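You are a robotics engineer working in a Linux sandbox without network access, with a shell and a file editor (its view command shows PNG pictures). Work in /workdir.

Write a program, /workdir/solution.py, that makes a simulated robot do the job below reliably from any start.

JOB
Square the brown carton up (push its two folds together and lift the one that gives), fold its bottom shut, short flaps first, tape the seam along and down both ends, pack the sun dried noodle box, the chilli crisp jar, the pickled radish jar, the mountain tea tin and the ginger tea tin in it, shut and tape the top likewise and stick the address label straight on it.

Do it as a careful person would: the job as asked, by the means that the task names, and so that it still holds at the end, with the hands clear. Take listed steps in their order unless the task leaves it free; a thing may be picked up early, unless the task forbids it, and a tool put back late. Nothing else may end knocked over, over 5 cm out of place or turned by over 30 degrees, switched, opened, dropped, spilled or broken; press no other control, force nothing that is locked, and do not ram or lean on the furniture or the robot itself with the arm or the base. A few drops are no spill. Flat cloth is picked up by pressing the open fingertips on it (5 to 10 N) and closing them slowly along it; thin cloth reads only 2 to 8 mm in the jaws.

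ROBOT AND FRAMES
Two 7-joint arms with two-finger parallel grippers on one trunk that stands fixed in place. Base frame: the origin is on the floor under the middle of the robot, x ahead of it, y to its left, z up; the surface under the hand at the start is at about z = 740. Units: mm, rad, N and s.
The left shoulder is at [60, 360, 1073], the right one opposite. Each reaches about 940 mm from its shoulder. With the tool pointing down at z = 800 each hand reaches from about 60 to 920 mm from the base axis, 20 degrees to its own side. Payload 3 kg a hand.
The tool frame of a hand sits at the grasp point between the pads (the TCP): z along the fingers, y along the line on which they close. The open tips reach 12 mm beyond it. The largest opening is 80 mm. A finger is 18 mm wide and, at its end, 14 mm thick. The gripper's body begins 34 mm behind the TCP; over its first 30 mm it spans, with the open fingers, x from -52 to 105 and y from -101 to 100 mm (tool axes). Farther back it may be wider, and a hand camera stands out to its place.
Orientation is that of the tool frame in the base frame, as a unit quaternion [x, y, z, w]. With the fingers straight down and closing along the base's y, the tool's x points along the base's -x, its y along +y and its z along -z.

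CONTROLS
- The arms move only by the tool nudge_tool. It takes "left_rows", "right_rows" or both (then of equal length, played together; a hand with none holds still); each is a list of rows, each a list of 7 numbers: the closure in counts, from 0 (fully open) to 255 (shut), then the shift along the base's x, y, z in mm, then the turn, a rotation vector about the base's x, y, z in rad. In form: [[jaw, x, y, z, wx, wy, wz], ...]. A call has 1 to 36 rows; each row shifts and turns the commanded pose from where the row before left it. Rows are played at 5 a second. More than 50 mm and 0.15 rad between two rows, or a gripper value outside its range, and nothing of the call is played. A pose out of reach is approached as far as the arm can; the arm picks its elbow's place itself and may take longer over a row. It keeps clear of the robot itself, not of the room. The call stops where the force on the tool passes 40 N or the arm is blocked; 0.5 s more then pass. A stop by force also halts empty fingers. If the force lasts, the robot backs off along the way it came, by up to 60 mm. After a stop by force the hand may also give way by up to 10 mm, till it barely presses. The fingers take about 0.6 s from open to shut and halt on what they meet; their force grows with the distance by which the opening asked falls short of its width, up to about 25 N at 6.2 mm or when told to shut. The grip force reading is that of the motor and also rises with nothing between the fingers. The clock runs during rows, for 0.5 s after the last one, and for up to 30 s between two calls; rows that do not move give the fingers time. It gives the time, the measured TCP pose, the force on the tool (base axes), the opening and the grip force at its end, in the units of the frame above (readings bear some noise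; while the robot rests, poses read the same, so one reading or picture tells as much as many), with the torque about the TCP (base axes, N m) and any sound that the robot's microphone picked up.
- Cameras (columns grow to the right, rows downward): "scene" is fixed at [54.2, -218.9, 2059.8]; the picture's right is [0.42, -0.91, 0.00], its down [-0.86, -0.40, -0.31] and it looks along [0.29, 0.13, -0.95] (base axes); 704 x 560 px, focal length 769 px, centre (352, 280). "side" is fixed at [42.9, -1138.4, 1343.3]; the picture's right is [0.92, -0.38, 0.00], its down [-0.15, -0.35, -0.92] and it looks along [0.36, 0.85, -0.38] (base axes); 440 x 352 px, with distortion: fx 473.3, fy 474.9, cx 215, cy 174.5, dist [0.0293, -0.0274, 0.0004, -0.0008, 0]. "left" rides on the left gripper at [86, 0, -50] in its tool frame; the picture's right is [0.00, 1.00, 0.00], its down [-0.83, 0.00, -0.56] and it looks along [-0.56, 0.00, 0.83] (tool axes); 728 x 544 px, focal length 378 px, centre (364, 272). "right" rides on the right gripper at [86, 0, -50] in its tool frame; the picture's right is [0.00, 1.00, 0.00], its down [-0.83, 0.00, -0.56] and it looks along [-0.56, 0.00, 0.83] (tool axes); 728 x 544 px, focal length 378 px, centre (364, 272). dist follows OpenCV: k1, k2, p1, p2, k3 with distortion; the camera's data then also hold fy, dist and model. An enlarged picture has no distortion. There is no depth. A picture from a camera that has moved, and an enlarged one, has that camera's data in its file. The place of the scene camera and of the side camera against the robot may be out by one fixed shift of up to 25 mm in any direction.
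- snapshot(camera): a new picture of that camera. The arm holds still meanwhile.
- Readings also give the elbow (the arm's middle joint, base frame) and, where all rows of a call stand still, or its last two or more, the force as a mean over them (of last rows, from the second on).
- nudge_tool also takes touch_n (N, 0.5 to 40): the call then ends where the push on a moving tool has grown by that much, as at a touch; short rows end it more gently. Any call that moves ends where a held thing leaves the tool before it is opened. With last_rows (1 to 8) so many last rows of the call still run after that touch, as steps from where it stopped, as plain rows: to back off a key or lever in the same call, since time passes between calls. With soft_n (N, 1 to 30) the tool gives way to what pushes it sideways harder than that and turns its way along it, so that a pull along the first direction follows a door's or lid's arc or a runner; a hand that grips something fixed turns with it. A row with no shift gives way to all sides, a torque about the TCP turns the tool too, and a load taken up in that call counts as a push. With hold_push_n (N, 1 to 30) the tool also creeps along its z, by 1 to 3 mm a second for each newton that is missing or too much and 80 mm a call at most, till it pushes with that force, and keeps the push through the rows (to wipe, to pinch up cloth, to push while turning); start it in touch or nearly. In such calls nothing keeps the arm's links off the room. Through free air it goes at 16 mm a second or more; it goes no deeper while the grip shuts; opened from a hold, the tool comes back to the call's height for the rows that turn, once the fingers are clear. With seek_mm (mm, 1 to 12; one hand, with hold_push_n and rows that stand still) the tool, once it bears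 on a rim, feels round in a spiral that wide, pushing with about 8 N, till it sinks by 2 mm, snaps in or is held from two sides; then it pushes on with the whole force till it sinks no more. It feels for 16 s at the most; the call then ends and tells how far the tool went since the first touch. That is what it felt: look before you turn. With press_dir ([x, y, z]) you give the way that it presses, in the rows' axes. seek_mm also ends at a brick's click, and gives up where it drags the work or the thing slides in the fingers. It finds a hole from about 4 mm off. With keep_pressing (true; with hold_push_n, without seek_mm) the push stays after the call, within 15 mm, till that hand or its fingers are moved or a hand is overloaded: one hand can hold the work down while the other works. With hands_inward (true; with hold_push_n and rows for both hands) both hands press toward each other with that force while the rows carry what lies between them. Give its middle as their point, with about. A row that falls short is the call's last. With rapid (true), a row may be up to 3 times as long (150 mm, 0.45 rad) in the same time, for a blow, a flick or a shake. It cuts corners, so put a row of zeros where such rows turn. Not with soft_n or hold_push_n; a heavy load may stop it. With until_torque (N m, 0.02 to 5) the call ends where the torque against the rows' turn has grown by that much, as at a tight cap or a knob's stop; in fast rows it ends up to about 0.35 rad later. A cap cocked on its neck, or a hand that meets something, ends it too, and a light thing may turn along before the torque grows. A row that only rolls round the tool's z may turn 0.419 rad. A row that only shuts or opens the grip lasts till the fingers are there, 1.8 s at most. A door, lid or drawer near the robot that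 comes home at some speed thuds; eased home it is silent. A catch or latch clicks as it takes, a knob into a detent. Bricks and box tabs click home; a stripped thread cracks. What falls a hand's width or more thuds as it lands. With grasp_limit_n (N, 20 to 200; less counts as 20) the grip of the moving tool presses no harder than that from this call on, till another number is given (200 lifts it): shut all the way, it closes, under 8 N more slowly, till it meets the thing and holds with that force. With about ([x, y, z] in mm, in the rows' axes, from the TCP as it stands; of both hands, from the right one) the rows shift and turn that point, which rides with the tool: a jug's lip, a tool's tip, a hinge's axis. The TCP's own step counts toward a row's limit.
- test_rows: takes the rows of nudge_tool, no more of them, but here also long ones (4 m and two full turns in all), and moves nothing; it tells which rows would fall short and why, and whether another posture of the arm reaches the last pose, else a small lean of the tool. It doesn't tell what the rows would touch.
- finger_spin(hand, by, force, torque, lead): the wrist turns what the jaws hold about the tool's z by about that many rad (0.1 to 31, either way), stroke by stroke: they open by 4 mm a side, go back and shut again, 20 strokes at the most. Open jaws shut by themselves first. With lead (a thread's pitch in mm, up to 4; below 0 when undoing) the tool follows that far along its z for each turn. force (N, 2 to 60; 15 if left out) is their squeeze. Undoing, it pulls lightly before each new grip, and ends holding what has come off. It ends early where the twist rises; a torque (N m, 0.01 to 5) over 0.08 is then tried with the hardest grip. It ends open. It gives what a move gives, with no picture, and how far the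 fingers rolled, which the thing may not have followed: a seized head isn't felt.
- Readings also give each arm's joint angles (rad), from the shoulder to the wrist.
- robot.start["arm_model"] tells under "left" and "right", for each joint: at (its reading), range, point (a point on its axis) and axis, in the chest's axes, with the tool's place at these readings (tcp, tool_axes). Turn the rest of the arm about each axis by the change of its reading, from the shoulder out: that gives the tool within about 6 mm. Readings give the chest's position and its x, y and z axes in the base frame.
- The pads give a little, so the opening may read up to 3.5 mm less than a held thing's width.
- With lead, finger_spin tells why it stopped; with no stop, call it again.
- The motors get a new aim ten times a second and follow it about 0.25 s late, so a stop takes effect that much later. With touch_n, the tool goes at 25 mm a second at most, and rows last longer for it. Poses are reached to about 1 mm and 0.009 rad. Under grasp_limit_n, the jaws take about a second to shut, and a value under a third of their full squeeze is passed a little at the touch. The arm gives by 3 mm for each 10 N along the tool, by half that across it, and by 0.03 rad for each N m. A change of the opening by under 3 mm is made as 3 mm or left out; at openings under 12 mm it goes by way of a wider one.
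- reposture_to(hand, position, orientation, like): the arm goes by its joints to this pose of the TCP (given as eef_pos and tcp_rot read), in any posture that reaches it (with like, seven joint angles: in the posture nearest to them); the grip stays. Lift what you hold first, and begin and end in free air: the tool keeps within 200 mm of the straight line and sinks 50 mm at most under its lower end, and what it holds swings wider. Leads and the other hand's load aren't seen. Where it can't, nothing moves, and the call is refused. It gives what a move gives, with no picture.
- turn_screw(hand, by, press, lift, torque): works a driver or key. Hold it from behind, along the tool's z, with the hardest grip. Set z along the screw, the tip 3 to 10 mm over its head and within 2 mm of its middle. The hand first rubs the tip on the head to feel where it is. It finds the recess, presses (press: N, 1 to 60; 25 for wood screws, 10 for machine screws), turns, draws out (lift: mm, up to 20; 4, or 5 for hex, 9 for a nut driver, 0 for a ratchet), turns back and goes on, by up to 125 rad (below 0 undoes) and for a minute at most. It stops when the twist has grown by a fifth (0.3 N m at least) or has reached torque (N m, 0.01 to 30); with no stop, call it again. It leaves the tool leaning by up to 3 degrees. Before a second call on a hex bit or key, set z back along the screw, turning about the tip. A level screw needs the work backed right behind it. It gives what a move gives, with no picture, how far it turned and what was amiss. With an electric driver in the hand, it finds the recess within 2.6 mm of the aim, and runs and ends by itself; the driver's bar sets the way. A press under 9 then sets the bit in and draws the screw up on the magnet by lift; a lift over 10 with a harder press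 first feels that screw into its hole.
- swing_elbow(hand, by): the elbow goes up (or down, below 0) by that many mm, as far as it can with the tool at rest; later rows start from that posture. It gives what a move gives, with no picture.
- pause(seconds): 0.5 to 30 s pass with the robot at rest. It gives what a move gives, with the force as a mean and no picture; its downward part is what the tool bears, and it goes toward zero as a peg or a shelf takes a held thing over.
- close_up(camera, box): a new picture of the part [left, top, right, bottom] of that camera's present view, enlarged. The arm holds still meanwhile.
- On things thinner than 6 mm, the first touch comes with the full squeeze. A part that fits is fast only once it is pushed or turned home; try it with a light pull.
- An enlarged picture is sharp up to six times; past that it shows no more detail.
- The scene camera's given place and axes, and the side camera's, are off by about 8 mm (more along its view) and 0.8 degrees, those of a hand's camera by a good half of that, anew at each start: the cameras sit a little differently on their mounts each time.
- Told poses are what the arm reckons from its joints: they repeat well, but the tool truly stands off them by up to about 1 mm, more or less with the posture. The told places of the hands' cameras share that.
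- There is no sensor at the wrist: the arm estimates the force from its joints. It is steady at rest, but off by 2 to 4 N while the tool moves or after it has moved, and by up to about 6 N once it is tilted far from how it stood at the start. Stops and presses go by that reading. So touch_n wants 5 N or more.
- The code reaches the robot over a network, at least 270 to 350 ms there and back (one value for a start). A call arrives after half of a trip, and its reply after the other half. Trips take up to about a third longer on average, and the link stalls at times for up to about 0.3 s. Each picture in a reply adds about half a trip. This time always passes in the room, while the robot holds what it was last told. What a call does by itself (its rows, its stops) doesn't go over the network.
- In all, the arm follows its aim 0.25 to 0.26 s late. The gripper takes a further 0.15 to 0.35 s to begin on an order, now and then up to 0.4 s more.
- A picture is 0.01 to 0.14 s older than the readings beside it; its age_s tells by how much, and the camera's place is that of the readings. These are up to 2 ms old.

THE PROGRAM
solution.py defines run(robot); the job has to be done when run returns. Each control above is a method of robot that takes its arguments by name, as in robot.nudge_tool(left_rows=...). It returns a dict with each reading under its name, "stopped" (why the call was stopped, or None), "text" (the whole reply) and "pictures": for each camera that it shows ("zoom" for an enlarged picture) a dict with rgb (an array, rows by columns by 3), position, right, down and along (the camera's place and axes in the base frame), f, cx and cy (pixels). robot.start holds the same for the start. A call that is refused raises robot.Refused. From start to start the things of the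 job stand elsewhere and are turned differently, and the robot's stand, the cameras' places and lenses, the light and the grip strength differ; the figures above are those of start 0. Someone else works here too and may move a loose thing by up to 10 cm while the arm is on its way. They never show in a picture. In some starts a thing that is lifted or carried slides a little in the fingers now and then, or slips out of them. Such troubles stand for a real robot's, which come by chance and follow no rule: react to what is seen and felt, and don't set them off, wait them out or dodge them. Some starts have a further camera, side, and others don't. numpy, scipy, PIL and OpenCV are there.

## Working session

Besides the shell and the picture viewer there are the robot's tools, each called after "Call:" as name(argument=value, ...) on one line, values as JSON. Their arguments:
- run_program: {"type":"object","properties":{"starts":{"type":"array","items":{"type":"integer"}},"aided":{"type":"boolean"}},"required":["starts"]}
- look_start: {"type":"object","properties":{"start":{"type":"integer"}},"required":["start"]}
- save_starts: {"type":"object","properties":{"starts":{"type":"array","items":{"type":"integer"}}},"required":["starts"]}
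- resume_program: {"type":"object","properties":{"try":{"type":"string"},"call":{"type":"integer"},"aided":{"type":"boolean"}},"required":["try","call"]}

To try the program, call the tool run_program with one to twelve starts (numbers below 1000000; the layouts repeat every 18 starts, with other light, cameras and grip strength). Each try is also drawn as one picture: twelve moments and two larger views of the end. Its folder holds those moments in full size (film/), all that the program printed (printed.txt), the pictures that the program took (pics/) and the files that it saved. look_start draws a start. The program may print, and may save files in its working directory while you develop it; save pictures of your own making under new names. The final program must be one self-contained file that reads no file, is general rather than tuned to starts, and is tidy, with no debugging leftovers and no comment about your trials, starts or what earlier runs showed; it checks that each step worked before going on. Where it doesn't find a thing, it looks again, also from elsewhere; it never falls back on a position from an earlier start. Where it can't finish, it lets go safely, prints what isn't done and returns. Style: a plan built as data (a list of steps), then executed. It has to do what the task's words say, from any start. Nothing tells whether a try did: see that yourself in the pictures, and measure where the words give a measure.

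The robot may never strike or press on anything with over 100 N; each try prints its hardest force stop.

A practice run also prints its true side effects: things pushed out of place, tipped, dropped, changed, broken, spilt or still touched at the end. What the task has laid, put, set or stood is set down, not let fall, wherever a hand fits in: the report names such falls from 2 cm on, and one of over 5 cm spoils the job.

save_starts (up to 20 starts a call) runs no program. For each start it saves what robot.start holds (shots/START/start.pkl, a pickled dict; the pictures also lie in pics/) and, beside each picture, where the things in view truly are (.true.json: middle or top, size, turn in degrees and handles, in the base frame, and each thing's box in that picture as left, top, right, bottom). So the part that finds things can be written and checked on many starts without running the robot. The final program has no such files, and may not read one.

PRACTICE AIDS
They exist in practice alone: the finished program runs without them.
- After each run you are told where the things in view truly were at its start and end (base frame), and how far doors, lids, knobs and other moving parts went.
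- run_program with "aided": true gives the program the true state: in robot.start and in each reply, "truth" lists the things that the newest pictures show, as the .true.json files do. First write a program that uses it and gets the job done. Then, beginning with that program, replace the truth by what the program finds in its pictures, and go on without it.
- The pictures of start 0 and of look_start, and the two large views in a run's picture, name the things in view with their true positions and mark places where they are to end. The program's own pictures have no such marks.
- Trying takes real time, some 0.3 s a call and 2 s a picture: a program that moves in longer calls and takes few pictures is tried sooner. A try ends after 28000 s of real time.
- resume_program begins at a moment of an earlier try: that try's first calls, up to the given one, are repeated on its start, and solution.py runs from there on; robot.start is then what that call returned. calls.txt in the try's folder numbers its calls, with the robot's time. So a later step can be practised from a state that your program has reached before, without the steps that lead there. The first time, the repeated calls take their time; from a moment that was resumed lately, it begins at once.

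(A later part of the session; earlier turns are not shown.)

```bash
cd /workdir; cat src/h_steps.py
```

```text
# ---------------------------------------------------------------- steps: looking over the table and making room

def survey(job):
    """Finds everything, and how the cameras sit on their mounts."""
    rig, eyes = job.rig, job.eyes
    rig.things['unseen'] = [(shift(1300, 0, 700), (680, 3000, 305))]
    views = [view for hand in HANDS for view in job.look(hand, [shift(340, 200 * SIDE[hand], 1170) @ DOWN])]
    flat = find(eyes, views, 'flat')
    for hand in HANDS[::-1]:
        for bearing in (0, 90, -90, 180):
            views += job.look(hand, [look_pose(flat.pose[:3, 3], flat.values[2] + bearing + aside, elevation, 430)
                                     for elevation in (62, 72) for aside in (0, 25, -25)])
    flat = eyes.fit(views, BROWN, lambda: KINDS['flat'].parts, flat.values, (20, 20, 10), (14, 8, 5, 3, 2.5), True)
    table = find_table(eyes, views, flat.pose)
    job.table, job.half_width = table.pose, table.values[3]
    sights = {'flat': flat, 'leaflet': find_leaflet(eyes, views, job.table)}
    for name in ('flat', 'leaflet', 'gun', 'label') + GOODS:
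        sight = sights.get(name) or job.seek(views, name, job.table @ shift(200), (300, job.half_width + 60))
        if sight.support < 0.2:
            raise Trouble('the %s is not to be seen' % name)
        job.note(name, sight.pose)
    jars = sorted((job.at[name] for name in GOODS[1:3]), key=lambda jar: -eyes.chart(views, RED, 50, jar, (30, 30), 3)[1][..., 0].mean())
    for name, jar in zip(GOODS[1:3], jars):
        job.note(name, jar)
    del rig.things['unseen']


WORK_STRIP = 168                    # the carton needs the table up to this far left of its middle
NOODLES = GOODS[0]


def grip_width(name):
    return 2 * KINDS[name].size[1]


def grip(name, yaw=0, offset=0):
    """The tool's pose in the frame of one of the goods. It is held by its top, since the hand does not fit into the carton."""
    return shift(z=42 if name == NOODLES else 58) @ turn(Z, yaw) @ shift(offset) @ DOWN


def yaws(name):
    return sorted(range(-180, 180, max(30, KINDS[name].period)), key=abs)


def grips(name):
    return [(yaw, offset) for offset in ((0, 11, -11) if 'tin' in name else (0,)) for yaw in yaws(name)]


def grip_room(name, poses, boxes):
    """For each pose of one of the goods, the room between the boxes and the hand in its best grip."""
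    hand = np.vstack([fingers(grip_width(name) + 13), HAND_BODY[:9:4]])
    centres = apply(np.reshape(poses, (-1, 1, 4, 4)) @ [grip(name, *way) for way in grips(name) if way[0] >= 0], hand[:, :3])
    return np.min([box_distance(box, centres, hand[:, 3]).min(-1) for box in boxes], axis=0).max(1)


def drawn_out(job):
    """Where the noodle box has to be for the hand to fit between it and the leaflet; None if it is there."""
    leaflet, box = job.at['leaflet'], job.at[NOODLES]
    x, y, _ = apply(np.linalg.inv(leaflet), box[:3, 3])
    return shift(*-leaflet[:3, 0] * (x + 90)) @ box if x > -81 and abs(y) < 290 else None


def standing_up(lying):
    ways = [(hand, camera, swing) for swing in (0, 18) for hand in HANDS for camera in (1, -1)]
    return Task(lambda goal: [stand_up(lying, goal, *way) for way in ways])


def can_stand(job, place, least=0.12):
    """Whether a hand could take the carton, if it lay at that place, and stand it up."""
    goal = stand(*place[:2, 3], yaw_of(place), UPRIGHT)
    return job.rig.choose(standing_up(lying_at(place)).variants(goal), WORK + GOODS, least, least)[1] is not None


def can_lie(job, place):
    return (job.inset(apply(place, [(-108, 90, 0), (-108, -90, 0)])) > 0
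            and gap(job.rig.boxes(WORK), cloud((place @ shift(-20), (150, 104, 110)))) > 8 and can_stand(job, place))


def blocks_noodles(job, flat):
    noodles = drawn_out(job)
    return noodles is not None and gap(bodies(NOODLES, noodles), filling(bodies('flat', flat))) < 5


def best_bench(job, leftmost):
    flat, fixed = job.at['flat'], job.rig.boxes(WORK + GOODS)
    places = [job.table @ stand(x, y, yaw, 0) for x in range(80, 240, 15) for y in range(-20, leftmost, 15) for yaw in (0, 5, 10, -10)]
    best = -0.4, None
    for place in sorted([flat] + places, key=lambda place: distance(place, flat)):
        cost = (0.03 * (place is not flat) + 0.001 * distance(place, flat) + 0.02 * blocks_noodles(job, place)
                + 0.0015 * max(0, job.on_table(place[:3, 3])[1] - 30))
        if best[0] + cost < 0.2 and gap(fixed, filling(bodies('flat', place))) > 5:
            score = job.rig.rate(square_up(place), WORK + GOODS, 0)[0]
            worth = np.interp(score, (0, 0.08, 0.2), (-0.1, 0.12, 0.2)) - cost
            if score > 0 and worth > best[0]:
                best = max(best, (worth - 0.06 * (not can_stand(job, place)), place), key=lambda option: option[0])
    return best[1]


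def choose_bench(job):
    """Picks the place for squaring up, the flat's own or a better one near it, that leaves room for the goods."""
    for leftmost in (90, 45, 15):
        job.bench = best_bench(job, leftmost)
        if job.bench is not None and arrangement(job) is not None:
            return
    raise OutOfReach('there is no place to square the carton up')


def waiting_place(job):
    """Where the flat leaves room for drawing the noodle box out."""
    places = [job.bench] + [blend(job.at['flat'], job.table @ shift(90), share) for share in np.linspace(0, 1, 11)]
    return next((place for place in places if not blocks_noodles(job, place)), places[-1])


class Yard:
    """The parts of the table where the goods may wait."""

    def __init__(self, job):
        path = [box for end in (job.at['flat'], job.bench) for share in np.linspace(0, 1, 4)
                for box in bodies('flat', blend(waiting_place(job), end, share))]
        needed = np.vstack([sweep(square_up(job.bench)), sweep(take_gun(job.at['gun'], 0)), filling(path)])
        wider = 0.6 * (-170 - job.table[1, 3])
        self.job, self.needed, self.fixed = job, needed[needed[:, 2] - needed[:, 3] < TABLE + 80], job.rig.boxes(WORK + GOODS)
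        self.strip = job.table @ shift(250, wider / 2), (250, WORK_STRIP + wider / 2, 120)
        self.verdicts = {}

    def aside(self, name, pose, margin):
        return gap([self.strip], filling(bodies(name, pose))) > margin and gap(bodies(name, pose), self.needed) > 7 + margin

    def handy(self, name, pose):
        job, own = self.job, filling(bodies(name, pose))
        reaches = [[np.linalg.norm((p[:3, 3] - arm.shoulder)[:2]) for p in (pose, job.at[name])] for arm in job.rig.arms.values()]
        return (any(315 < min(reach) and max(reach) < 740 for reach in reaches) and job.inset(own[:, :3]) > 8
                and gap(job.rig.things['leaflet'], np.array(beads(*apply(pose, [100 * Z, 260 * Z]), 115, 3))) > 0
                and gap(self.fixed + [(job.at['label'], (50, 31, 999))], own) > 12
                and grip_room(name, pose, self.fixed + [self.strip])[0] > 4)

    def spots(self, name, turns, sides):
        poses = [self.job.table @ stand(x, side * y, yaw, 0) for side in sides for x in [*range(33, 300, 10), *range(450, 560, 25)]
                 for y in range(166, 350, 10) for yaw in turns]
        return np.array([pose for pose in poses if self.aside(name, pose, 2) and self.handy(name, pose)]).reshape(-1, 4, 4)

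    def reachable(self, name, goal):
        job, key = self.job, (name, goal.tobytes())
        if key not in self.verdicts:
            start = drawn_out(job) if name == NOODLES and drawn_out(job) is not None else job.at[name]
            plan, options = good_moves(job, name, *aside_of(job, name, goal))
            self.verdicts[key] = any(job.rig.rate(moves, WORK + GOODS, 0)[0] > 0 and job.rig.rate(moves[6:], WORK + GOODS, 0.1)[0] > 0.1
                                     for moves in (plan(start, *option) for option in options))
        return self.verdicts[key]


def arrangement(job):
    """A few moves, as (name, goal), that put the goods out of the way and leave room for the hand at each."""
    def others(at, names):
        return [box for name in names for box in bodies(name, at[name])]

    def attempt(goal, whim, thrift):
        at, moves, tightest = dict(job.at), [], 12
        for name in map(str, rng.permutation(small)):
            blocks = NOODLES not in stay and min(grip_room(NOODLES, goal, bodies(name, at[name]))[0],
                                                 gap(bodies(NOODLES, goal), filling(bodies(name, at[name])))) < (8 if whim else 3)
            if name not in stay or blocks or rng.random() < whim:
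                near = others(at, set(job.goods) - {name})
                room = np.min([box_distance(box, small_spots[:, :3, 3] + 20 * Z, 25) for box in near + bodies(NOODLES, goal)], axis=0)
                k = np.argmax(np.minimum(room, rng.uniform(8, 30)) + rng.uniform(0, 3, len(room)) - thrift * remote(small_spots))
                tightest = min(tightest, room[k], *grip_room(name, [at[name], small_spots[k]], near + yard.fixed))
                at[name] = small_spots[k]
                moves.append((name, at[name]))
        if NOODLES not in stay:
            tightest = min(tightest, gap(others(at, small), filling(bodies(NOODLES, goal))))
            at[NOODLES] = goal
            moves.append((NOODLES, goal))
        for k, name in enumerate(job.goods):
            tightest = min(tightest, *grip_room(name, at[name], others(at, job.goods[k + 1:]) + yard.fixed + [yard.strip]))
        return tightest, moves

    def remote(poses):
        return job.on_table(poses[..., :3, 3])[..., 0] > 400

    rng, yard, small = np.random.default_rng(0), Yard(job), [name for name in job.goods if name != NOODLES]
    stay = [name for name in job.goods if yard.aside(name, job.at[name], -2)]
    small_spots = yard.spots('ginger tin', [0], [1])
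    long_spots = [job.at[NOODLES]] if NOODLES in stay else yard.spots(NOODLES, (0, 90), (1, -1))
    styles = [(0, 30), (0, 8), (0.15, 30), (0.15, 8)] * (1 + 250 // (1 + len(long_spots))) * bool(len(small_spots))
    attempts = [attempt(goal, *style) for goal in long_spots for style in styles]
    attempts = [(sum(3.5 + 3 * remote(goal) + 0.002 * distance(job.at[name], goal) for name, goal in moves) - tightest, moves)
                for tightest, moves in attempts if tightest > 3]
    attempts.sort(key=lambda attempt: attempt[0])
    return next((moves for _, moves in attempts if all(yard.reachable(*move) for move in moves[::-1])), None)


def aside_of(job, name, goal):
    """The destination of one of the goods on the table. It is carried low where nothing is in its way."""
    reach = np.hypot(*KINDS[name].size[:2])
    track = np.linspace([*job.at[name][:2, 3], TABLE + 60, reach], [*goal[:2, 3], TABLE + 60, reach], 40)
    return [goal @ turn(Z, yaw) for yaw in yaws(name)], TABLE + (32 if gap(job.rig.boxes(WORK + (name,)), track) > 8 else 88)


def good_moves(job, name, goals, height, aside=(0, 0)):
    """A plan for `approach`, and its options, that takes one of the goods to one of these poses at that height."""
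    def plan(pose, hand, way, goal):
        under = min(0, box_distance((job.at['label'], (50, 31, 999)), pose[:3, 3], 36))
        return transfer(hand, pose @ grip(name, *way), grip_width(name), 1.5 * under * job.at['label'][:2, 0],
                        height + grip(name)[2, 3], goal @ grip(name, 0, way[1]), aside)

    def fits(way):
        return gap(job.rig.things.get('carton', []), sweep(pick('left', job.at[name] @ grip(name, *way), 60))) > 4

    options = [(hand, way, goal) for way in filter(fits, grips(name)) for goal in goals for hand in HANDS]
    return plan, sorted(options, key=lambda o: distance(job.at[name] @ grip(name, *o[1]), o[2] @ grip(name)) + 30 * abs(o[1][1]))


def move_good(job, name, *destination):
    rig = job.rig
    (hand, way, goal), moves = job.approach(name, *good_moves(job, name, *destination))
    rig.play(moves[:3])
    job.held = Held(hand, name, from_above(set_down(hand, rig.aim[hand], grip_width(name), TABLE + 150)))
    rig.play(moves[3:])
    job.held = None
    return goal


def clear_goods(job):
    moves = arrangement(job)
    if moves is None:
        raise OutOfReach('there is no room to put the goods aside')
    for name, goal in moves:
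        if name != NOODLES or drawn_out(job) is None:
            job.note(name, move_good(job, name, *aside_of(job, name, goal)))


def slide_flat(job, goal):
    for _ in range(4):
        flat = job.see('flat')
        if distance(flat, goal) < 7:
            return flat
        pressed = [shift(z=24) @ turn(Z, yaw) @ DOWN for yaw in (0, 90, -90)]
        job.rig.perform([drag(hand, flat @ tool, goal @ tool, 70) for tool in pressed for hand in HANDS[::-1]], WORK + (NOODLES,))
        job.note('flat', goal)
    raise Trouble('the flat does not slide')


def make_way(job):
    if blocks_noodles(job, job.at['flat']):
        slide_flat(job, waiting_place(job))


def draw_out_noodles(job):
    def plan(box, hand, yaw):
        tool = shift(z=52) @ turn(Z, yaw) @ DOWN
        return drag(hand, box @ tool, goal @ tool, 60)

    for _ in range(3):
        goal = drawn_out(job)
        if goal is None:
            return
        job.rig.play(job.approach(NOODLES, plan, [(hand, yaw) for hand in HANDS for yaw in (90, -90)])[1])
        job.note(NOODLES, goal)
        job.see(NOODLES)
    raise Trouble('the noodle box does not slide')


# ---------------------------------------------------------------- steps on the carton

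def square(job):
    if 'flat' in job.at:
        job.bench = slide_flat(job, job.bench)
        clear_goods(job)
        job.rig.perform([square_up(job.bench)])
        job.forget('flat')
        job.note_carton(lying_at(job.bench), STRAIGHT)
        job.see_carton(STRAIGHT)
    if abs(job.skew) > 20:
        raise Trouble('the walls are not square')


SPREAD, SHORT_DOWN, SHORT_IN, LONG_UP = (75, 75, 68, 68), (-62, -62, 0, 0), (-50, -50, 68, 68), (-50, -50, 19, 19)
LID_DOWN, SHUT = (-87, -87, -45, -45), (-90,) * 4
SHORT_FLAPS = [Task(lambda carton, side=side: [fold_short_flap(carton, hand, side) for hand in HANDS[::side]]) for side in (-1, 1)]
TAPE = Task(lambda carton: [from_above(hold_lid(carton) + lay_tape(carton, 122, 22))], LID_DOWN, WORK + ('gun',), {'right': GUN_BODY})
GRIPPING = Task(lambda carton: carries(carton, carton))
EASY = {BOTTOM_UP: (415, -150, -30), UPRIGHT: (430, -220, -8)}      # x, y and yaw about which the arms work best
EASY_TAPING, EASY_TIPPING = (410, -150, -30), (470, -145, -5)
LEANS = (0, 8, -8, 16)                              # of the hand that takes the gun


def bending(first, last, long, wait=0):
    hands = [('right', 13), ('left', 0), ('left', 13)] if long else [(None, 0)]
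    widest = max(first, last)
    return Task(lambda carton: [bend_flaps(carton, first, last, far, splay, wait) for far, splay in hands],
                (*SPREAD[:2], widest, widest) if long else (widest, widest, 0, 0))


def long_flaps(far=0, near=0, crease=0):
    return Task(lambda carton: [fold_long_flaps(carton, hand, pitch, far, near, crease) for pitch in (0, 15) for hand in HANDS])


def taping(job, spare=18):
    """Fetching the gun and taping, with that much to spare of the right arm's reach."""
    return [Task(lambda carton: [take_gun(job.at['gun'], lean) for lean in LEANS], LID_DOWN, ('table', 'gun')),
            TAPE._replace(variants=lambda carton: TAPE.variants(shift(spare, spare / 2) @ carton)), TAPE]


def do(job, task):
    job.stage([task], EASY[round(job.carton[2, 3])])
    job.do(task)


def confirm(job, flaps):
    """Looks whether the flaps lean about as they should. Those that are to be folded in may lie lower."""
    job.see_carton(flaps)
    if any(seen > wanted + 25 or wanted > -30 and seen < wanted - 25 for seen, wanted in zip(job.flaps, flaps)):
        raise Trouble('the flaps lean at %d, %d, %d and %d degrees' % job.flaps)


def shift_lying(job):
    """Carries the lying carton to where a hand can take it by its flap."""
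    here, top = stand(*job.carton[:2, 3], yaw_of(job.carton), TABLE + 99), shift(0, job.skew / 2)
    places = [here @ stand(x, y, yaw, 0) for x in range(0, 140, 20) for y in range(-60, 140, 30) for yaw in (0, -10)]
    for place in sorted(places, key=lambda place: distance(place, here @ shift(60))):
        variants = carries(here @ top, place @ top, [(0, 50, 0), (0, 50, 9)])
        if can_lie(job, place) and job.rig.choose(variants)[0] > 0.05:
            return job.bring(job.rig.prepare(variants)[1], lying_at(place))


def stand_carton(job, height, tasks):
    if not is_standing(job.carton):
        if not can_stand(job, job.carton, 0.07):
            shift_lying(job)
        standing = standing_up(job.carton)
        goal = job.station(tasks + [standing], stand(*EASY[height], height), taping(job) + [GRIPPING])
        job.bring(job.rig.prepare(standing.variants(goal))[1], goal)


def stand_bottom_up(job):
    stand_carton(job, BOTTOM_UP, [long_flaps()] + SHORT_FLAPS)


def fold_short_bottom_flaps(job):
    for task in SHORT_FLAPS:
        do(job, task)
    confirm(job, SHORT_DOWN)


def fold_long(job, crease):
    do(job, long_flaps(*np.maximum(job.flaps[2:], -35), crease))
    confirm(job, LID_DOWN)


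def settle_gun(rig):
    """Bobs the hand till the gun's handle darkens the camera, and then grips it hard."""
    here = rig.aim['right']
    for _ in range(4):
        if rig.robot.snapshot(camera='right')['pictures']['right']['rgb'][:200, 300:520].mean() < 12:
            return rig.nudge(go('right', here, squeeze=FIRM, wait=1, width=HANDLE))
        rig.nudge(go('right', *[shift(z=-49) @ here, here] * 4, step=50))
    raise Trouble('the gun does not settle in the hand')


def tape(job):
    rig = job.rig
    job.stage(taping(job, 10), EASY_TAPING, 0.1, taping(job))
    (lean,), moves = job.approach('gun', take_gun, [(lean,) for lean in LEANS], ('table',))
    rig.play(moves)
    rig.loads, job.held = TAPE.loads, Held('right', 'gun', put_gun(job.at['gun'], lean))
    settle_gun(rig)
    job.do(TAPE)
    job.put_back()
    confirm(job, SHUT)


def tip(job):
    def options(carton):
        places = [place for place in (carton, carton @ shift(40)) if can_lie(job, place)]
        return [(lying_at(place), leans) for place in places for leans in ((0, 0), (-20, 3))]

    def variants(carton):
        return [tip_over(carton, *option) for option in options(carton)]

    job.shut = True
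    if is_standing(job.carton):
        job.stage([Task(variants, job.flaps)], EASY_TIPPING, 0.08)
        index, moves = job.rig.prepare(variants(job.carton))
        job.bring(moves, options(job.carton)[index][0])


SLOTS = dict(zip(GOODS, [(0, 0, -30), (32, -49, -42), (-32, -49, -42), (32, 49, -42), (-32, 49, -42)]))


def slot(carton, name):
    """The destination of one of the goods in the carton. The jaws close along the seam."""
    goals = [carton @ shift(*SLOTS[name]) @ turn(Z, yaw) for yaw in (0, 180)]
    return goals, TABLE + 135, 5 * np.sign(SLOTS[name][1]) * carton[:2, 1]


def stand_upright(job):
    def packing(name):
        def variants(carton):
            plan, options = good_moves(job, name, *slot(carton, name))
            return [plan(job.at[name], *option) for option in options]
        return Task(variants, SPREAD, WORK + GOODS)

    stand_carton(job, UPRIGHT, [bending(0, 140, False), bending(0, 130, True), long_flaps(19, 19)._replace(touching=WORK + GOODS)]
                 + [packing(name) for name in job.goods])


def spread_flaps(job):
    for long, last in ((False, 140), (True, 130)):
        if min(job.flaps[2 * long:][:2]) < 50:
            do(job, bending(0, last, long))
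    confirm(job, SPREAD)


def packed(job, name):
    """Whether the last look at the carton showed this one of the goods in its place."""
    kind = KINDS[name]
    chart = job.eyes.chart(job.views, kind.mark or kind.colour, 2 * kind.size[2] + 6, job.carton @ shift(*SLOTS[name][:2], -50), (15, 12), 3)[1]
    print('   packed', name, round(chart[..., 0].mean(), 2))
    return chart[..., 0].mean() > 0.3


def pack(job, name):
    if not packed(job, name):
        move_good(job, name, *slot(job.carton, name))
        job.see_carton(job.flaps)
        if not packed(job, name):
            raise Trouble('it is not to be seen in the carton')
    job.forget(name)


def fold_short_top_flaps(job):
    if max(job.flaps[:2]) > -25:
        do(job, bending(75, -103, False, 20))
        confirm(job, SHORT_IN)


def raise_long_top_flaps(job):
    if max(job.flaps[2:]) > 40:
        do(job, bending(68, 0, True, 20))
        confirm(job, LONG_UP)


def laying(hand, camera):
    """The label is to lie along the seam, in the middle of one half of the lid."""
    return Task(lambda carton: [lay_label(carton @ stand(35 * half, 0, -90 * SIDE[hand], LID), hand, camera) for half in (-1, 1)],
                SHUT, WORK, {hand: LABEL_BODY})


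def peel(job):
    rig = job.rig
    ways = [(hand, camera) for hand in HANDS for camera in (1, -1)]
    ways = [way for way in ways if rig.rate(peel_label(job.at['label'], *way), WORK + ('label',))[0] > 0]
    job.stage([Task(lambda carton: [moves for way in ways for moves in laying(*way).variants(carton)], SHUT)], EASY[UPRIGHT], 0.08)
    way, moves = job.approach('label', peel_label, [max(ways, key=lambda way: job.ease([laying(*way)], job.carton, 0, 0.3))])
    rig.play(moves)
    job.pinch = way


def see_label(job):
    """Its pose on the lid."""
    job.see_carton(SHUT)
    sheet, lid = block((-50, -31, 102), (50, 31, 102.5)), job.carton @ stand(0, 0, 90, -50)
    guess = job.eyes.spot(job.views, solid(WHITE), 102, [sheet], [sheet * 1.25], lid, (60, 60), range(-20, 21, 5))
    sight = job.eyes.fit(job.views, WHITE, lambda: [sheet], guess[:3], (20, 20, 10))
    print('   label', guess, sight, (np.linalg.inv(lid) @ sight.pose)[:2, 3], wrap(sight.values[2] - yaw_of(lid)))
    if sight.support < 0.4:
        raise Trouble('the label is not to be seen on the lid')
    return sight.pose @ shift(z=102)


def stick(job):
    task = laying(*job.pinch)
    job.rig.loads = task.loads
    job.do(task)
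    job.rig.loads, job.pinch = {}, None


def press(job):
    label = see_label(job)
    job.rig.perform([press_label(label, hand, yaw) for hand in HANDS for yaw in (0, 180)])
    skew = abs(wrap(yaw_of(see_label(job)) - yaw_of(job.carton), 90))
    if skew > 6:
        print('the label is %.0f degrees askew' % skew)


def stand_clear(job):
    for hand in HANDS:
        job.rig.park(hand)


PLAN = [
    ('look over the table', survey),
    ('choose a place for squaring up', choose_bench),
    ('put the goods aside', clear_goods),
    ('make way for the noodle box', make_way),
    ('draw the noodle box away from the leaflet', draw_out_noodles),
    ('put the noodle box aside', clear_goods),
    ('square the carton up', square),
    ('stand it bottom up', stand_bottom_up),
    ('fold the short bottom flaps', fold_short_bottom_flaps),
    ('fold the long bottom flaps', fold_long, 10),
    ('tape the bottom', tape),
    ('tip the carton over', tip),
    ('stand it upright', stand_upright),
    ('spread the top flaps', spread_flaps),
    *[('pack the ' + name, pack, name) for name in GOODS],
    ('fold the short top flaps', fold_short_top_flaps),
    ('raise the long top flaps', raise_long_top_flaps),
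    ('fold the long top flaps', fold_long, 60),
    ('tape the top', tape),
    ('peel the label off', peel),
    ('stick it on the lid', stick),
    ('press it down', press),
    ('take the hands away', stand_clear),
]
```

```bash
cd /workdir; cat src/d_eye.py src/z_dev.py; cat dev/mk.py
```

```text
# ---------------------------------------------------------------- seeing

def block(low, high):
    """The corners of a box."""
    return np.array([(x, y, z) for x in (low[0], high[0]) for y in (low[1], high[1]) for z in (low[2], high[2])], float)


def drum(radius, low, high):
    return np.array([(*np.multiply(radius, cos_sin(a)), z) for a in range(0, 360, 15) for z in (low, high)])


def ramp(values, zero, one):
    return np.clip((values - zero) / (one - zero), 0, 1)


def tint(red, yellow, spread):
    """How near a pixel's tone (redness, yellowness, brightness; the table's is 0) comes to this colour."""
    return lambda tone: ramp(np.hypot(tone[..., 0] - red, tone[..., 1] - yellow), spread * 1.5, spread * 0.5)


def either(*colours):
    return lambda tone: np.max([colour(tone) for colour in colours], axis=0)


class View:
    """A picture of a hand's camera, taken with the jaws open."""

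    def __init__(self, hand, picture):
        self.hand, self.focal, self.centre = hand, picture['f'], vec(picture['cx'] - 0.5, picture['cy'] - 0.5)
        self.pose = shift(*picture['position'])
        self.pose[:3, :3] = np.column_stack([picture['right'], picture['down'], picture['along']])
        red, green, blue = np.log(cv2.GaussianBlur(np.float32(picture['rgb']), (0, 0), 0.7) + 4).transpose(2, 0, 1)
        tone = np.dstack([red - green, green - blue, green])
        rows, columns = np.indices(green.shape)
        self.open = np.float32((rows < self.centre[1] + 0.27 * self.focal) | (abs(columns - self.centre[0]) < 0.32 * self.focal))
        grey = tone[(np.abs(tone[..., :2]).max(-1) < 0.14) & (green > 4.4) & (self.open > 0)]
        grey = grey[grey[:, :2].sum(1) < np.percentile(grey[:, :2].sum(1), 70)] if len(grey) > 99 else vec(0, 0, 5)[None]
        self.tone = tone - np.float32(np.median(grey, axis=0))

    def project(self, points, mount):
        """`mount` is how the camera sits off its told place: a shift and a rotation vector in degrees."""
        seen = apply(np.linalg.inv(self.pose), points) - mount[:3]
        seen = seen - np.cross(np.radians(mount[3:]), seen)
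        return self.centre + self.focal * seen[..., :2] / np.maximum(seen[..., 2:], 20)


def sample(image, pixels):
    return cv2.remap(image, np.float32(np.clip(pixels, -9, 9999)), None, cv2.INTER_LINEAR)


def outline_points(parts):
    """Points on the outline of convex parts in a picture: weights on their corners, and outward normals."""
    corners, cover = np.vstack(parts), np.zeros((1400, 1600), np.uint8)
    weights, normals, first = [], [], 0
    for part in parts:
        hull = cv2.convexHull(np.float32(part), returnPoints=False).ravel() + first
        cv2.fillConvexPoly(cover, np.int32(np.round((corners[hull] + 400) * 8)), 1, shift=3)
        for a, b in zip(hull, np.roll(hull, -1)):
            edge = corners[b] - corners[a]
            count = int(np.clip(np.linalg.norm(edge) / 4 + 0.5, 0, 200))
            for share in (np.arange(count) + 0.5) / max(count, 1):
                weights.append(np.bincount([a, b], [1 - share, share], len(corners)))
                normals.append(unit([edge[1], -edge[0]]))
        first += len(part)
    weights, normals = np.reshape(weights, (-1, len(corners))), np.reshape(normals, (-1, 2))
    column, row = np.clip(np.int32(weights @ corners + 2.5 * normals + 400.5), 0, [1599, 1399]).T
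    return weights[cover[row, column] == 0], normals[cover[row, column] == 0]


class Sight(NamedTuple):
    values: np.ndarray              # x, y, yaw and what else the shape takes
    support: float                  # the share of the outline at which the pictures show an edge

    @property
    def pose(self):
        return stand(*self.values[:3])


class Eyes:
    """Finds things in the pictures of the hands' cameras."""

    def __init__(self):
        self.mount = {hand: np.zeros(6) for hand in HANDS}

    def chart(self, views, colour, height, frame, size, cell):
        """A grid about the frame on a level plane; for each point its share of the colour and whether it is seen."""
        xs, ys = [np.arange(-half, half + 1, cell) for half in size]
        points = apply(frame, np.stack(np.broadcast_arrays(xs[:, None], ys[None], height), -1))
        total = count = 0
        for view in views:
            pixels = view.project(points, self.mount[view.hand])
            seen = sample(view.open, pixels)
            total, count = total + seen * sample(np.float32(colour(view.tone)), pixels), count + seen
        return points, np.dstack([total / np.maximum(count, 0.5), np.minimum(count, 1)])

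    def spot(self, views, colour, height, patches, rims, frame, size, yaws, cell=3, allowed=None):
        """Where level patches show most of the colour and their rims least: (x, y, yaw, contrast)."""
        def stencil(polygons, yaw):
            mask = np.zeros((2 * reach + 1,) * 2, np.float32)
            for polygon in polygons:
                hull = cv2.convexHull(np.float32(apply(turn(Z, yaw), polygon)[:, 1::-1] / cell + reach))
                cv2.fillConvexPoly(mask, np.int32(hull * 8), 1, shift=3)
            return mask

        def mean(mask, unseen):
            sums = cv2.filter2D(chart, -1, mask / mask.sum(), borderType=cv2.BORDER_CONSTANT)
            return sums[..., 0] / (sums[..., 1] + unseen * (1 - sums[..., 1]))

        points, chart = self.chart(views, colour, height, frame, size, cell)
        reach, best = int(np.linalg.norm(np.vstack(rims)[:, :2], axis=1).max() / cell) + 1, []
        barred = 0 if allowed is None else 2 * ~allowed(points)
        for yaw in yaws:
            inside = stencil(patches, yaw)
            match = mean(inside, 0.5) - mean(stencil(rims, yaw) * (1 - inside), 0.04) - barred
            k = np.unravel_index(match.argmax(), match.shape)
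            best.append((*points[k][:2], yaw_of(frame) + yaw, match[k]))
        return vec(*max(best, key=lambda found: found[3]))

    def fit(self, views, colour, shape, guess, doubt, reaches=(10, 6, 4, 2.5, 2.5), calibrate=False):
        """Moves the outline of shape(*further values), stood at x, y and yaw, onto the edges of the colour."""
        def corners(state, view):
            parts = apply(stand(*state[:3]), np.vstack(shape(*state[3:n])))
            return view.project(parts, state[n:].reshape(2, 6)[HANDS.index(view.hand)])

        n, maps = len(guess), [np.float32(colour(view.tone)) for view in views]
        state = prior = np.concatenate([guess, *self.mount.values()])
        doubt = np.r_[doubt, [4, 4, 4, 0.45, 0.45, 0.45] * 2][:n + 12 * calibrate]
        cuts = np.cumsum([len(part) for part in shape(*guess[3:])])[:-1]
        for reach in reaches:
            slopes, offsets, strengths, whole = [], [], [], 0
            for view, image in zip(views, maps):
                here = corners(state, view)
                weights, normals = outline_points(np.split(here, cuts))
                steps = np.arange(-reach - 2.5, reach + 2.6, 0.5)
                across = (weights @ here)[:, None] + steps[:, None] * normals[:, None]
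                seen = sample(view.open, across).min(1) > 0.9 if len(across) else []
                if np.any(seen):
                    whole = max(whole, len(seen))
                    drop = cv2.filter2D(sample(image, across[seen]), -1, vec(1, 1, 1, 1, 1, 0, -1, -1, -1, -1, -1)[None] / 5)
                    best = np.argmax(drop[:, 5:-5] * (1 - 0.3 * np.abs(steps[5:-5]) / reach), axis=1) + 5
                    moved = [corners(state + 0.1 * step, view) - here for step in np.eye(len(state))[:len(doubt)]]
                    slopes.append(np.einsum('pc,kcd,pd->pk', weights[seen], moved, normals[seen], optimize=True) / 0.1)
                    offsets.append(steps[best])
                    strengths.append(drop[np.arange(len(best)), best])
            if not slopes:
                return Sight(state[:n], 0)
            slopes, offsets, strengths = np.vstack(slopes), np.concatenate(offsets), np.concatenate(strengths)
            change, drift = np.zeros(len(doubt)), (state - prior)[:len(doubt)]
            for scale in (reach, reach / 2, reach / 3, reach / 3):
                weighted = slopes.T * ramp(strengths, 0.2, 0.5) / (1 + ((offsets - slopes @ change) / scale) ** 2) / 4
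                change = np.linalg.solve(weighted @ slopes + np.diag(doubt ** -2.0), weighted @ offsets - drift / doubt ** 2)
            state = state + np.r_[change, np.zeros(len(state) - len(doubt))]
        self.mount = dict(zip(HANDS, state[n:].reshape(2, 6)))
        shown = (strengths > 0.3) & (np.abs(offsets - slopes @ change) < 1.6)
        return Sight(state[:n], shown.sum() / max(len(shown), 0.8 * whole))


# ---------------------------------------------------------------- the things, as the cameras see them

def band(channel, zero, one):
    """A colour that grows with a mix of redness, yellowness and brightness."""
    return lambda tone: ramp(tone @ np.float32(channel), zero, one)


def all_of(*colours):
    return lambda tone: np.prod([colour(tone) for colour in colours], axis=0)


def solid(colour):
    """The colour with the gaps in its print filled."""
    return lambda tone: cv2.morphologyEx(np.float32(colour(tone)), cv2.MORPH_CLOSE, np.ones((21, 21)))


REDNESS, YELLOWNESS, BRIGHTNESS = np.eye(3)
BROWN = tint(0.23, 0.32, 0.17)
RED = all_of(band(REDNESS, 0.35, 0.65), band((-0.15, 1, 0), 0.2, 0.08))
GREEN = band(REDNESS, -0.1, -0.3)
ORANGE = all_of(band(REDNESS, 0.42, 0.55), band(YELLOWNESS, 0.3, 0.45))
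GOLD = all_of(band(REDNESS, 0.4, 0.3), band(REDNESS, -0.15, -0.05), either(
    band(YELLOWNESS, 0.4, 0.55), all_of(band(BRIGHTNESS, 0.3, 0.45), band(YELLOWNESS, 0.08, 0.18))))
BLUE = all_of(band((1, 1, 0), -0.25, -0.5), band(YELLOWNESS, -0.08, -0.2))
WHITE = all_of(band(BRIGHTNESS, 0, 0.3), tint(0, 0, 0.12))
GREY = all_of(band(BRIGHTNESS, -0.9, -0.6), tint(0, 0, 0.17))
WARM = band((1, 1, 0), 0.02, 0.09)


class Kind(NamedTuple):
    colour: object
    parts: list                     # convex bodies that show the colour, in the thing's frame on the table
    period: float                   # the turn after which it looks the same
    size: np.ndarray = None         # half sizes
    mark: object = None             # a colour that tells it from other things, if its own does not


TIN = [block((-21.7, -21.7, 0), (21.7, 21.7, 68))], 90, vec(23.5, 23.5, 34)
JAR = Kind(GOLD, [drum(23, 55, 64)], 10, vec(25, 25, 32))
KINDS = {
    'noodle box': Kind(either(BLUE, tint(0.06, 0.17, 0.09)), [block((-57, -21, 2), (57, 21, 40))], 180, vec(58, 22, 20),
                       solid(BLUE)),
    'chilli jar': JAR, 'radish jar': JAR, 'mountain tin': Kind(GREEN, *TIN), 'ginger tin': Kind(ORANGE, *TIN),
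    'gun': Kind(RED, [drum(36.2, 54, 55), block((-187.6, -36.3, 15), (-60.4, -18.3, 44))], 360),
    'label': Kind(WHITE, [block((-50, -31, 75), (50, 31, 75.5))], 180),
    'flat': Kind(BROWN, [np.array([(x, y, z) for x in (-118, 118) for y, z in
                                   ((168.4, 3), (168.4, 4), (30, 10), (-167.2, 13.5), (-167.2, 3))])], 180)}
GOODS = tuple(KINDS)[:5]
ROOM = stand(600, -100, 0), (480, 560)              # where the work may lie: frame and half sizes


def find(eyes, views, name, frame=ROOM[0], size=ROOM[1], allowed=None):
    """Seeks a thing in a part of the table. Of the yaws that look the same it gets the one nearest to the frame's."""
    kind = KINDS[name]
    tops = [part[part[:, 2] > part[:, 2].max() - 11] for part in kind.parts]
    rims = [top + 9 * np.sign(top - top.mean(0)) for top in tops]
    yaws = np.arange(-kind.period / 2, kind.period / 2, 10 if kind.period <= 90 else 5) if kind.period > 10 else [0]
    guess = eyes.spot(views, kind.mark or kind.colour, np.mean([top[:, 2].mean() for top in tops]), tops, rims,
                      frame, size, yaws, 4 if name in ('flat', 'gun') else 3, allowed)
    best, doubt = Sight(guess[:3], 0), (20, 20, 10 if len(yaws) > 1 else 0.01)
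    nearby = [guess[:3] + sign * offset for offset in 15 * np.eye(3)[:2 + (len(yaws) > 1)] for sign in (1, -1)]
    for k, start in enumerate([guess[:3], np.r_[frame[:2, 3], yaw_of(frame)], *nearby]):
        if guess[3] > 0.2 and (k < 2 or best.support < 0.5):
            sight = eyes.fit(views, kind.colour, lambda: kind.parts, start, doubt, (12, 8, 5, 3, 2.5, 2.5))
            if sight.support > best.support and (allowed is None or allowed(sight.pose[:3, 3])):
                best = sight
    return best


def find_table(eyes, views, flat):
    """Its frame, in the middle of the near edge with x across that edge, and half its width."""
    def slab(half, near=0, far=140):
        return block((near, -half, -3), (far, half, 0))

    guess = eyes.spot(views, either(GREY, BROWN), 0, [slab(365)], [slab(405, -40)], flat, (600, 640), range(-45, 46, 3), 8,
                      lambda points: np.linalg.norm(points - flat[:3, 3], axis=-1) < 330)
    return eyes.fit(views, GREY, lambda half: [slab(half, 0, 3000)], np.r_[guess[:3], 365], (30, 30, 10, 20), (20, 12, 6, 3))


def find_leaflet(eyes, views, table):
    """The middle of its foot, with x away from the robot."""
    guess = eyes.spot(views, all_of(WARM, GREY), 0, [block((0, -210, 0), (25, 210, 0))], [block((-20, -240, 0), (25, 240, 0))],
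                      table @ shift(420), (130, 400), (-2, 0, 2), 3,
                      lambda points: (np.abs(apply(np.linalg.inv(table), points) - (420, -30, 0)) < 90).all(-1))
    plate = np.array([(x, y, z) for x, z in ((3, 0), (14, 30)) for y in (-210, 210)], float)
    return eyes.fit(views, WARM, lambda: [plate], guess[:3], (10, 20, 1), (6, 4, 2.5))


HINGES = [(turn(Z, 90) @ shift(102, 0, 44), 66.5), (turn(Z, -90) @ shift(102, 0, 44), 66.5),
          (shift(72, 0, 48), 96.3), (turn(Z, 180) @ shift(72, 0, 48), 96.3)]


def standing_boxes(height, *flaps):
    """A carton whose frame is that high over the table, with its left, right, far and near flaps leaning outward."""
    return [(shift(z=height / 2 + 24.5), (72.3, 101.3, height / 2 + 24.5))] + [
        (shift(z=height) @ hinge @ turn(Y, angle) @ shift(z=35.5), (2, half, 35.5)) for (hinge, half), angle in zip(HINGES, flaps)]


def standing_parts(height):
    return lambda *flaps: [apply(pose, block(-vec(*half), half)) for pose, half in standing_boxes(height, *flaps)]


def lying_parts(shut):
    """A carton on its side, with its far end shut or open. Its upper wall lies `skew` to the left of the lower."""
    def shape(skew):
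        shear = np.array([X, Y, (0, skew / 147, math.sqrt(max(1 - (skew / 140) ** 2, 0.01)))])
        return [part @ shear - skew / 2 * Y for part in parts]

    parts = [block((-46, -103.5, 0), (46, 103.5, 147)), block((-118, -98, 0), (52 if shut else 118, 98, 147)),
             block((-115, -103.5, 8), (46 if shut else 115, 103.5, 139))]
    return shape


def flap_angles(eyes, views, shape, values):
    """The carton's values, with each flap turned to where its outline covers the most brown and the least else."""
    def cover(view, parts):
        mask = np.zeros(view.open.shape, np.uint8)
        for part in parts:
            hull = cv2.convexHull(np.float32(view.project(apply(stand(*values[:3]), part), eyes.mount[view.hand])))
            cv2.fillConvexPoly(mask, np.int32(hull), 1)
        return mask > 0

    values, gains = values.copy(), [(BROWN(view.tone) - 0.5) * view.open for view in views]
    for k in (2, 3, 0, 1) * 2:
        parts, angles = shape(*values[3:]), np.r_[values[3 + k], -85:120:10]
        free = [gain * ~cover(view, parts[:k + 1] + parts[k + 2:]) for view, gain in zip(views, gains)]
        scores = [sum(gain[cover(view, [shape(*[angle] * 4)[k + 1]])].sum() for view, gain in zip(views, free)) for angle in angles]
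        values[3 + k] = angles[np.argmax(scores - 1.5 * np.abs(angles - angles[0]) - 150 * (angles != angles[0]))]
    return values


def find_carton(eyes, views, shape, guess, doubt):
    """Seeks the carton where it is expected, then all round that place."""
    def fitted(start, reaches):
        sights = [eyes.fit(views, BROWN, shape, start, doubt, reaches + (10, 6, 4, 2.5, 2.5))]
        if len(start) == 7:
            turned = flap_angles(eyes, views, shape, sights[0].values)
            sights += [eyes.fit(views, BROWN, shape, turned, doubt)] if any(turned != sights[0].values) else []
        return sights

    sights = fitted(guess, (16,))
    if max(sight.support for sight in sights) < 0.65:
        body = shape(*guess[3:])[0]
        rough = eyes.spot(views, BROWN, body[:, 2].mean(), [body], [body + 50 * np.sign(body)], stand(*guess[:3]),
                          (330, 330), [0], 6)
        starts = [(*rough[:2], guess[2] + yaw) for yaw in (0, 20, -20, 40, -40)]
        for start in starts + [guess[:3] + sign * offset for offset in (35 * X, 35 * Y) for sign in (1, -1)]:
            sights += fitted(np.r_[start, guess[3:]], (40, 30, 20, 14))
    return max(sights, key=lambda sight: sight.support)


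# ================================================================ development only
import pickle, time, sys
np.set_printoptions(precision=1, suppress=True, linewidth=200)
import builtins
LOGF = []
def print(*a, **k):
    if not LOGF: return builtins.print(*a, **k)
    builtins.print(*a, file=LOGF[0], flush=True); t = ' '.join(map(str, a))
    if t.startswith(('could not', '== end', '!')): builtins.print(JOB[0].rig.robot.n if JOB else '', t[:130])
class Spy:
    """counts the calls and prints one line for each"""
    def __init__(s, robot, n=0, loud=True):
        s.r = robot; s.n = n; s.Refused = robot.Refused; s.start = dict(robot.start); s.loud = loud; s.T = {}; s.at = 0
        if 'left_eef_pos' not in s.start: s.start.update(s.pause(seconds=0.5))
        if 'arm_model' not in s.start: s.start.update(ARM0)
    def __getattr__(s, name):
        def call(**kw):
            try: r = getattr(s.r, name)(**kw)
            except s.Refused as e:
                print('REFUSED', name, str(e)[:200]); raise
            s.n += 1
            if 'truth' in r and r.get('pictures'): s.T = {**(s.T if name == 'snapshot' and s.n - s.at < 9 else {}), **{t['name']: t for t in r['truth']}}; s.at = s.n
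            hands = [h for h in HANDS if h + '_rows' in kw or kw.get('hand') == h] if name != 'test_rows' else []
            extra = [l for l in r['text'].split('\n') if l and not l.startswith(('t:', 'left_', 'right_', 'chest', 'stops so far', 'hardest press', 'left joints', 'right joints', 'left joint', 'right joint'))] if hands else []
            extra = [e for e in extra if 'allow a turn' not in e and 'as much as was asked' not in e]
            if hands and (s.loud or extra):
                print('%3d' % s.n, ' | '.join('%s %s F%s w%.0f' % (h[0], np.round(r[h + '_eef_pos']).astype(int), np.round(r[h + '_force']).astype(int), r[h + '_grip_width']) for h in hands),
                      *([np.array(r[hands[0] + '_joint angles'])] if name == 'reposture_to' else []), *[e[:150] for e in extra])
            return r
        return call
def snap(rig, names=('wall', 'bottom'), cam='side', box=None, around=None, size=200):
    spy = rig.robot
    if around is not None:
        c = CAMS[cam]; d = vec(*around) - c['position']; z = d @ c['along']
        u, v, r = c['cx'] + c['f'] * (d @ c['right']) / z, c['cy'] + c['f'] * (d @ c['down']) / z, c['f'] * size / z
        H, W = c['shape']; box = [int(max(0, u - r)), int(max(0, v - r * .8)), int(min(W, u + r)), int(min(H, v + r * .8))]
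    spy.close_up(camera=cam, box=box) if box else spy.snapshot(camera=cam)
    out = []
    for n, t in sorted(spy.T.items()):
        if any(k in n for k in names) and 'leaflet' not in n:
            n = n.replace('brown carton ', '').replace(' flap', '').replace('bottom', 'b').replace(' top', ' t')
            out.append('%s %.0f' % (n, t['now']) if 'now' in t else '%s %s y%s t%s' % (n, t.get('centre', t.get('top')), t.get('yaw'), t.get('tilt')))
    print('%3d SNAP' % spy.n, '; '.join(out))
    return spy.T
_choose = Rig.choose
_prepare = Rig.prepare
def choose(self, variants, touching=WORK, floor=-np.inf, enough=0.35):
    self.last = r = _choose(self, variants, touching, floor, enough); return r
def prepare(self, variants, touching=WORK):
    try: return _prepare(self, variants, touching)
    finally:
        if touching and self.last[0] < 0.15: print('    score %.2f #%s' % self.last[:2])
Rig.choose, Rig.prepare = choose, prepare
_travel = Rig.travel
def travel(self, hand, pose, goal):
    sc = self.route(hand, goal, self.outline(OTHER[hand]))[0]
    if sc < 0.2: print('    route %s %.2f' % (hand, sc))
    _travel(self, hand, pose, goal)
Rig.travel = travel
TRUE = {'noodle box': 'sun dried noodle box', 'chilli jar': 'chilli crisp jar', 'radish jar': 'pickled radish jar', 'mountain tin': 'mountain tea tin', 'ginger tin': 'ginger tea tin', 'label': 'address label'}
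def true_pose(T, name):
    if name == 'gun' and 'red tape gun' in T and T['red tape gun'].get('handles'): t = T['red tape gun']; return stand(*t['handles'][0][:2], t['yaw']) @ shift(130.2, 27.3)
    if name == 'flat' and 'brown carton' in T: t = T['brown carton']; return stand(*t['centre'][:2], t['yaw'] + 90) @ shift(0, -70)
    if TRUE.get(name) in T: t = T[TRUE[name]]; return stand(*t['centre'][:2], t['yaw'] + 90 * (name == 'label'))
_track = Job.track
def track(self, views, name, least=0):
    old = self.at[name]; seen = _track(self, views, name, least); out = []
    P = true_pose(self.rig.robot.T, name)
    if seen and distance(old, self.at[name]) > 8: out.append('%s moved %.0f' % (name, distance(old, self.at[name])))
    if not seen and not least: out.append('%s unseen' % name)
    if P is not None:
        d = np.linalg.inv(P) @ self.at[name]; a = wrap(yaw_of(d), KINDS[name].period) * (KINDS[name].period > 10)
        if np.hypot(*d[:2, 3]) > (12 if least else 3) or abs(a) > (15 if least else 3): out.append('%s%s off %.0f %.0f %.0f' % (name, '' if seen else ' (unseen)', *d[:2, 3], a))
    if out: print('%3d track:' % self.rig.robot.n, '; '.join(out))
    return seen
Job.track = track
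_find_carton = find_carton
def find_carton(eyes, views, shape, guess, doubt):
    s = _find_carton(eyes, views, shape, guess, doubt); spy = JOB[0].rig.robot; T = spy.T; true = ''
    if 'brown carton' in T and 'brown carton back wall' in T:
        f, k = vec(*T['brown carton']['centre']), vec(*T['brown carton back wall']['centre'])
        true = 'true %s %.1f %s' % ((f + k) / 2, wrap(T['brown carton']['yaw'] - 90, 180), {n[13:-5]: round(t['now']) for n, t in sorted(T.items()) if 'now' in t and 'brown' in n})
    print('%3d carton' % spy.n, guess[:3], '->', s.values, 's%.2f' % s.support, true)
    if KEEP: pickle.dump((eyes.mount, [v.raw for v in views], guess, tuple(s), T), open('see%03d.pkl' % spy.n, 'wb'))
    return s
_view = View.__init__
def view(self, hand, picture):
    _view(self, hand, picture); self.raw = hand, {**picture, 'rgb': cv2.imencode('.png', picture['rgb'])[1]}
View.__init__ = view
JOB, KEEP = [], True
def state(job):
    return pickle.dumps(({k: v for k, v in vars(job).items() if k not in ('rig', 'eyes', 'views', 'held')}, job.eyes.mount, job.rig.things, job.rig.jaws, job.rig.loads, job.rig.robot.n))
def begin(robot):
    global CAMS, FIRST
    LOGF.append(open('log.txt', 'w'))
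    if not STATES:
        job, FIRST = Job(Spy(robot, 0, True)), 0
        CAMS = {c: {**p, 'position': np.array(p['position']), 'shape': p['rgb'].shape[:2]} for c, p in robot.start['pictures'].items() if c in ('side', 'scene')}
    else:
        spy = Spy(robot, 0, True); blob, FIRST, CAMS = STATES[min(STATES, key=lambda t: abs(t - spy.start['t']))]
        own, mount, things, jaws, loads, n = pickle.loads(blob); spy.n += n; job = Job(spy)
        vars(job).update({k: v for k, v in own.items() if k in vars(job)}); job.eyes.mount, job.rig.things, job.rig.jaws, job.rig.loads = mount, things, jaws, loads
    for c in () if CAMS else ('side', 'scene'):
        try: p = job.rig.robot.snapshot(camera=c)['pictures'][c]; CAMS[c] = {**p, 'position': np.array(p['position']), 'shape': p['rgb'].shape[:2]}
        except robot.Refused: pass
    JOB.append(job); return job
def steps(job, first=None, last=99):
    for k, (text, step, *args) in list(enumerate(PLAN))[FIRST if first is None else first:last + 1]:
        open('state%02d.pkl' % k, 'wb').write(state(job)); t0 = time.process_time()
        print('== %d %s (call %d)' % (k, text, job.rig.robot.n))
        if not attempt(job, text, step, *args): return False
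        if k > 9 and step is not pack or k == 18: shot(job)
        if time.process_time() - t0 > 60: print('   cpu %.0f' % (time.process_time() - t0))
    open('state%02d.pkl' % (k + 1), 'wb').write(state(job)); print('== end (call %d)' % job.rig.robot.n)
    return True
_withdraw = Job.withdraw
def shot(job, names=('zzz',)):
    snap(job.rig, names, 'side' if 'side' in CAMS else 'scene', around=(480, -30, 790) if job.carton is None else job.carton[:3, 3], size=330)
def withdraw(job):
    print('   at', {h[0]: (job.rig.pose(h)[:3, 3].round().tolist(), job.rig.width(h)) for h in HANDS}); shot(job); _withdraw(job)
Job.withdraw = withdraw
def watch(job, names=('wall',), cam='side', around=None, size=220, only=None):
    """a picture after each move"""
    rig = job.rig; rig.robot.loud = True; plain = rig.nudge; count = [0]
    def nudge(move):
        try: return plain(move)
        finally:
            low = min(rig.aim[h][2, 3] for h in move.ways) < 1000
            if low and (only is None or count[0] in only): snap(rig, names, cam, around=around, size=size)
            count[0] += low
    rig.nudge = nudge
"""mk.py SPECS LAST [TAIL]: builds solution.py from src/ with the development tail; SPECS = - or RUN:START:STEP,..."""
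import sys, glob, pickle, json, numpy as np
specs, last = sys.argv[1], int(sys.argv[2])
st = pickle.load(open('/workdir/shots/0/start.pkl', 'rb'))
states = {}
for spec in specs.split(',') if specs != '-' else []:
    run, start, first = spec.split(':'); folder = f'/workdir/runs/{run}_start{start}'
    state = open(f'{folder}/state{int(first):02d}.pkl', 'rb').read(); n = pickle.loads(state)[-1]
    t = [float(l.split()[1]) for l in open(f'{folder}/calls.txt') if l.split()[0] == str(n)][0]
    cams = {}
    for c in ('side', 'scene'):
        for f in sorted(glob.glob(f'/workdir/runs/*_start{start}/pics/000_{c}.json'))[:1]:
            p = json.load(open(f)); import cv2
            cams[c] = {**{k: p[k] for k in ('position', 'right', 'down', 'along', 'f', 'cx', 'cy')}, 'shape': cv2.imread(f[:-4] + 'png').shape[:2]}
    states[t] = state, int(first), cams; print(folder.split('/')[-1], 'call', n, 't', t, list(cams))
s = ''.join(open(f).read() for f in sorted(glob.glob('/workdir/src/*.py')))
s += 'ARM0 = %r\nSTATES = %r\n' % ({'arm_model': st['arm_model']}, states)
s += open(sys.argv[3]).read() if len(sys.argv) > 3 else 'def run(robot):\n    steps(begin(robot), last=%d)\n' % last
open('/workdir/solution.py', 'w').write(s)
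```

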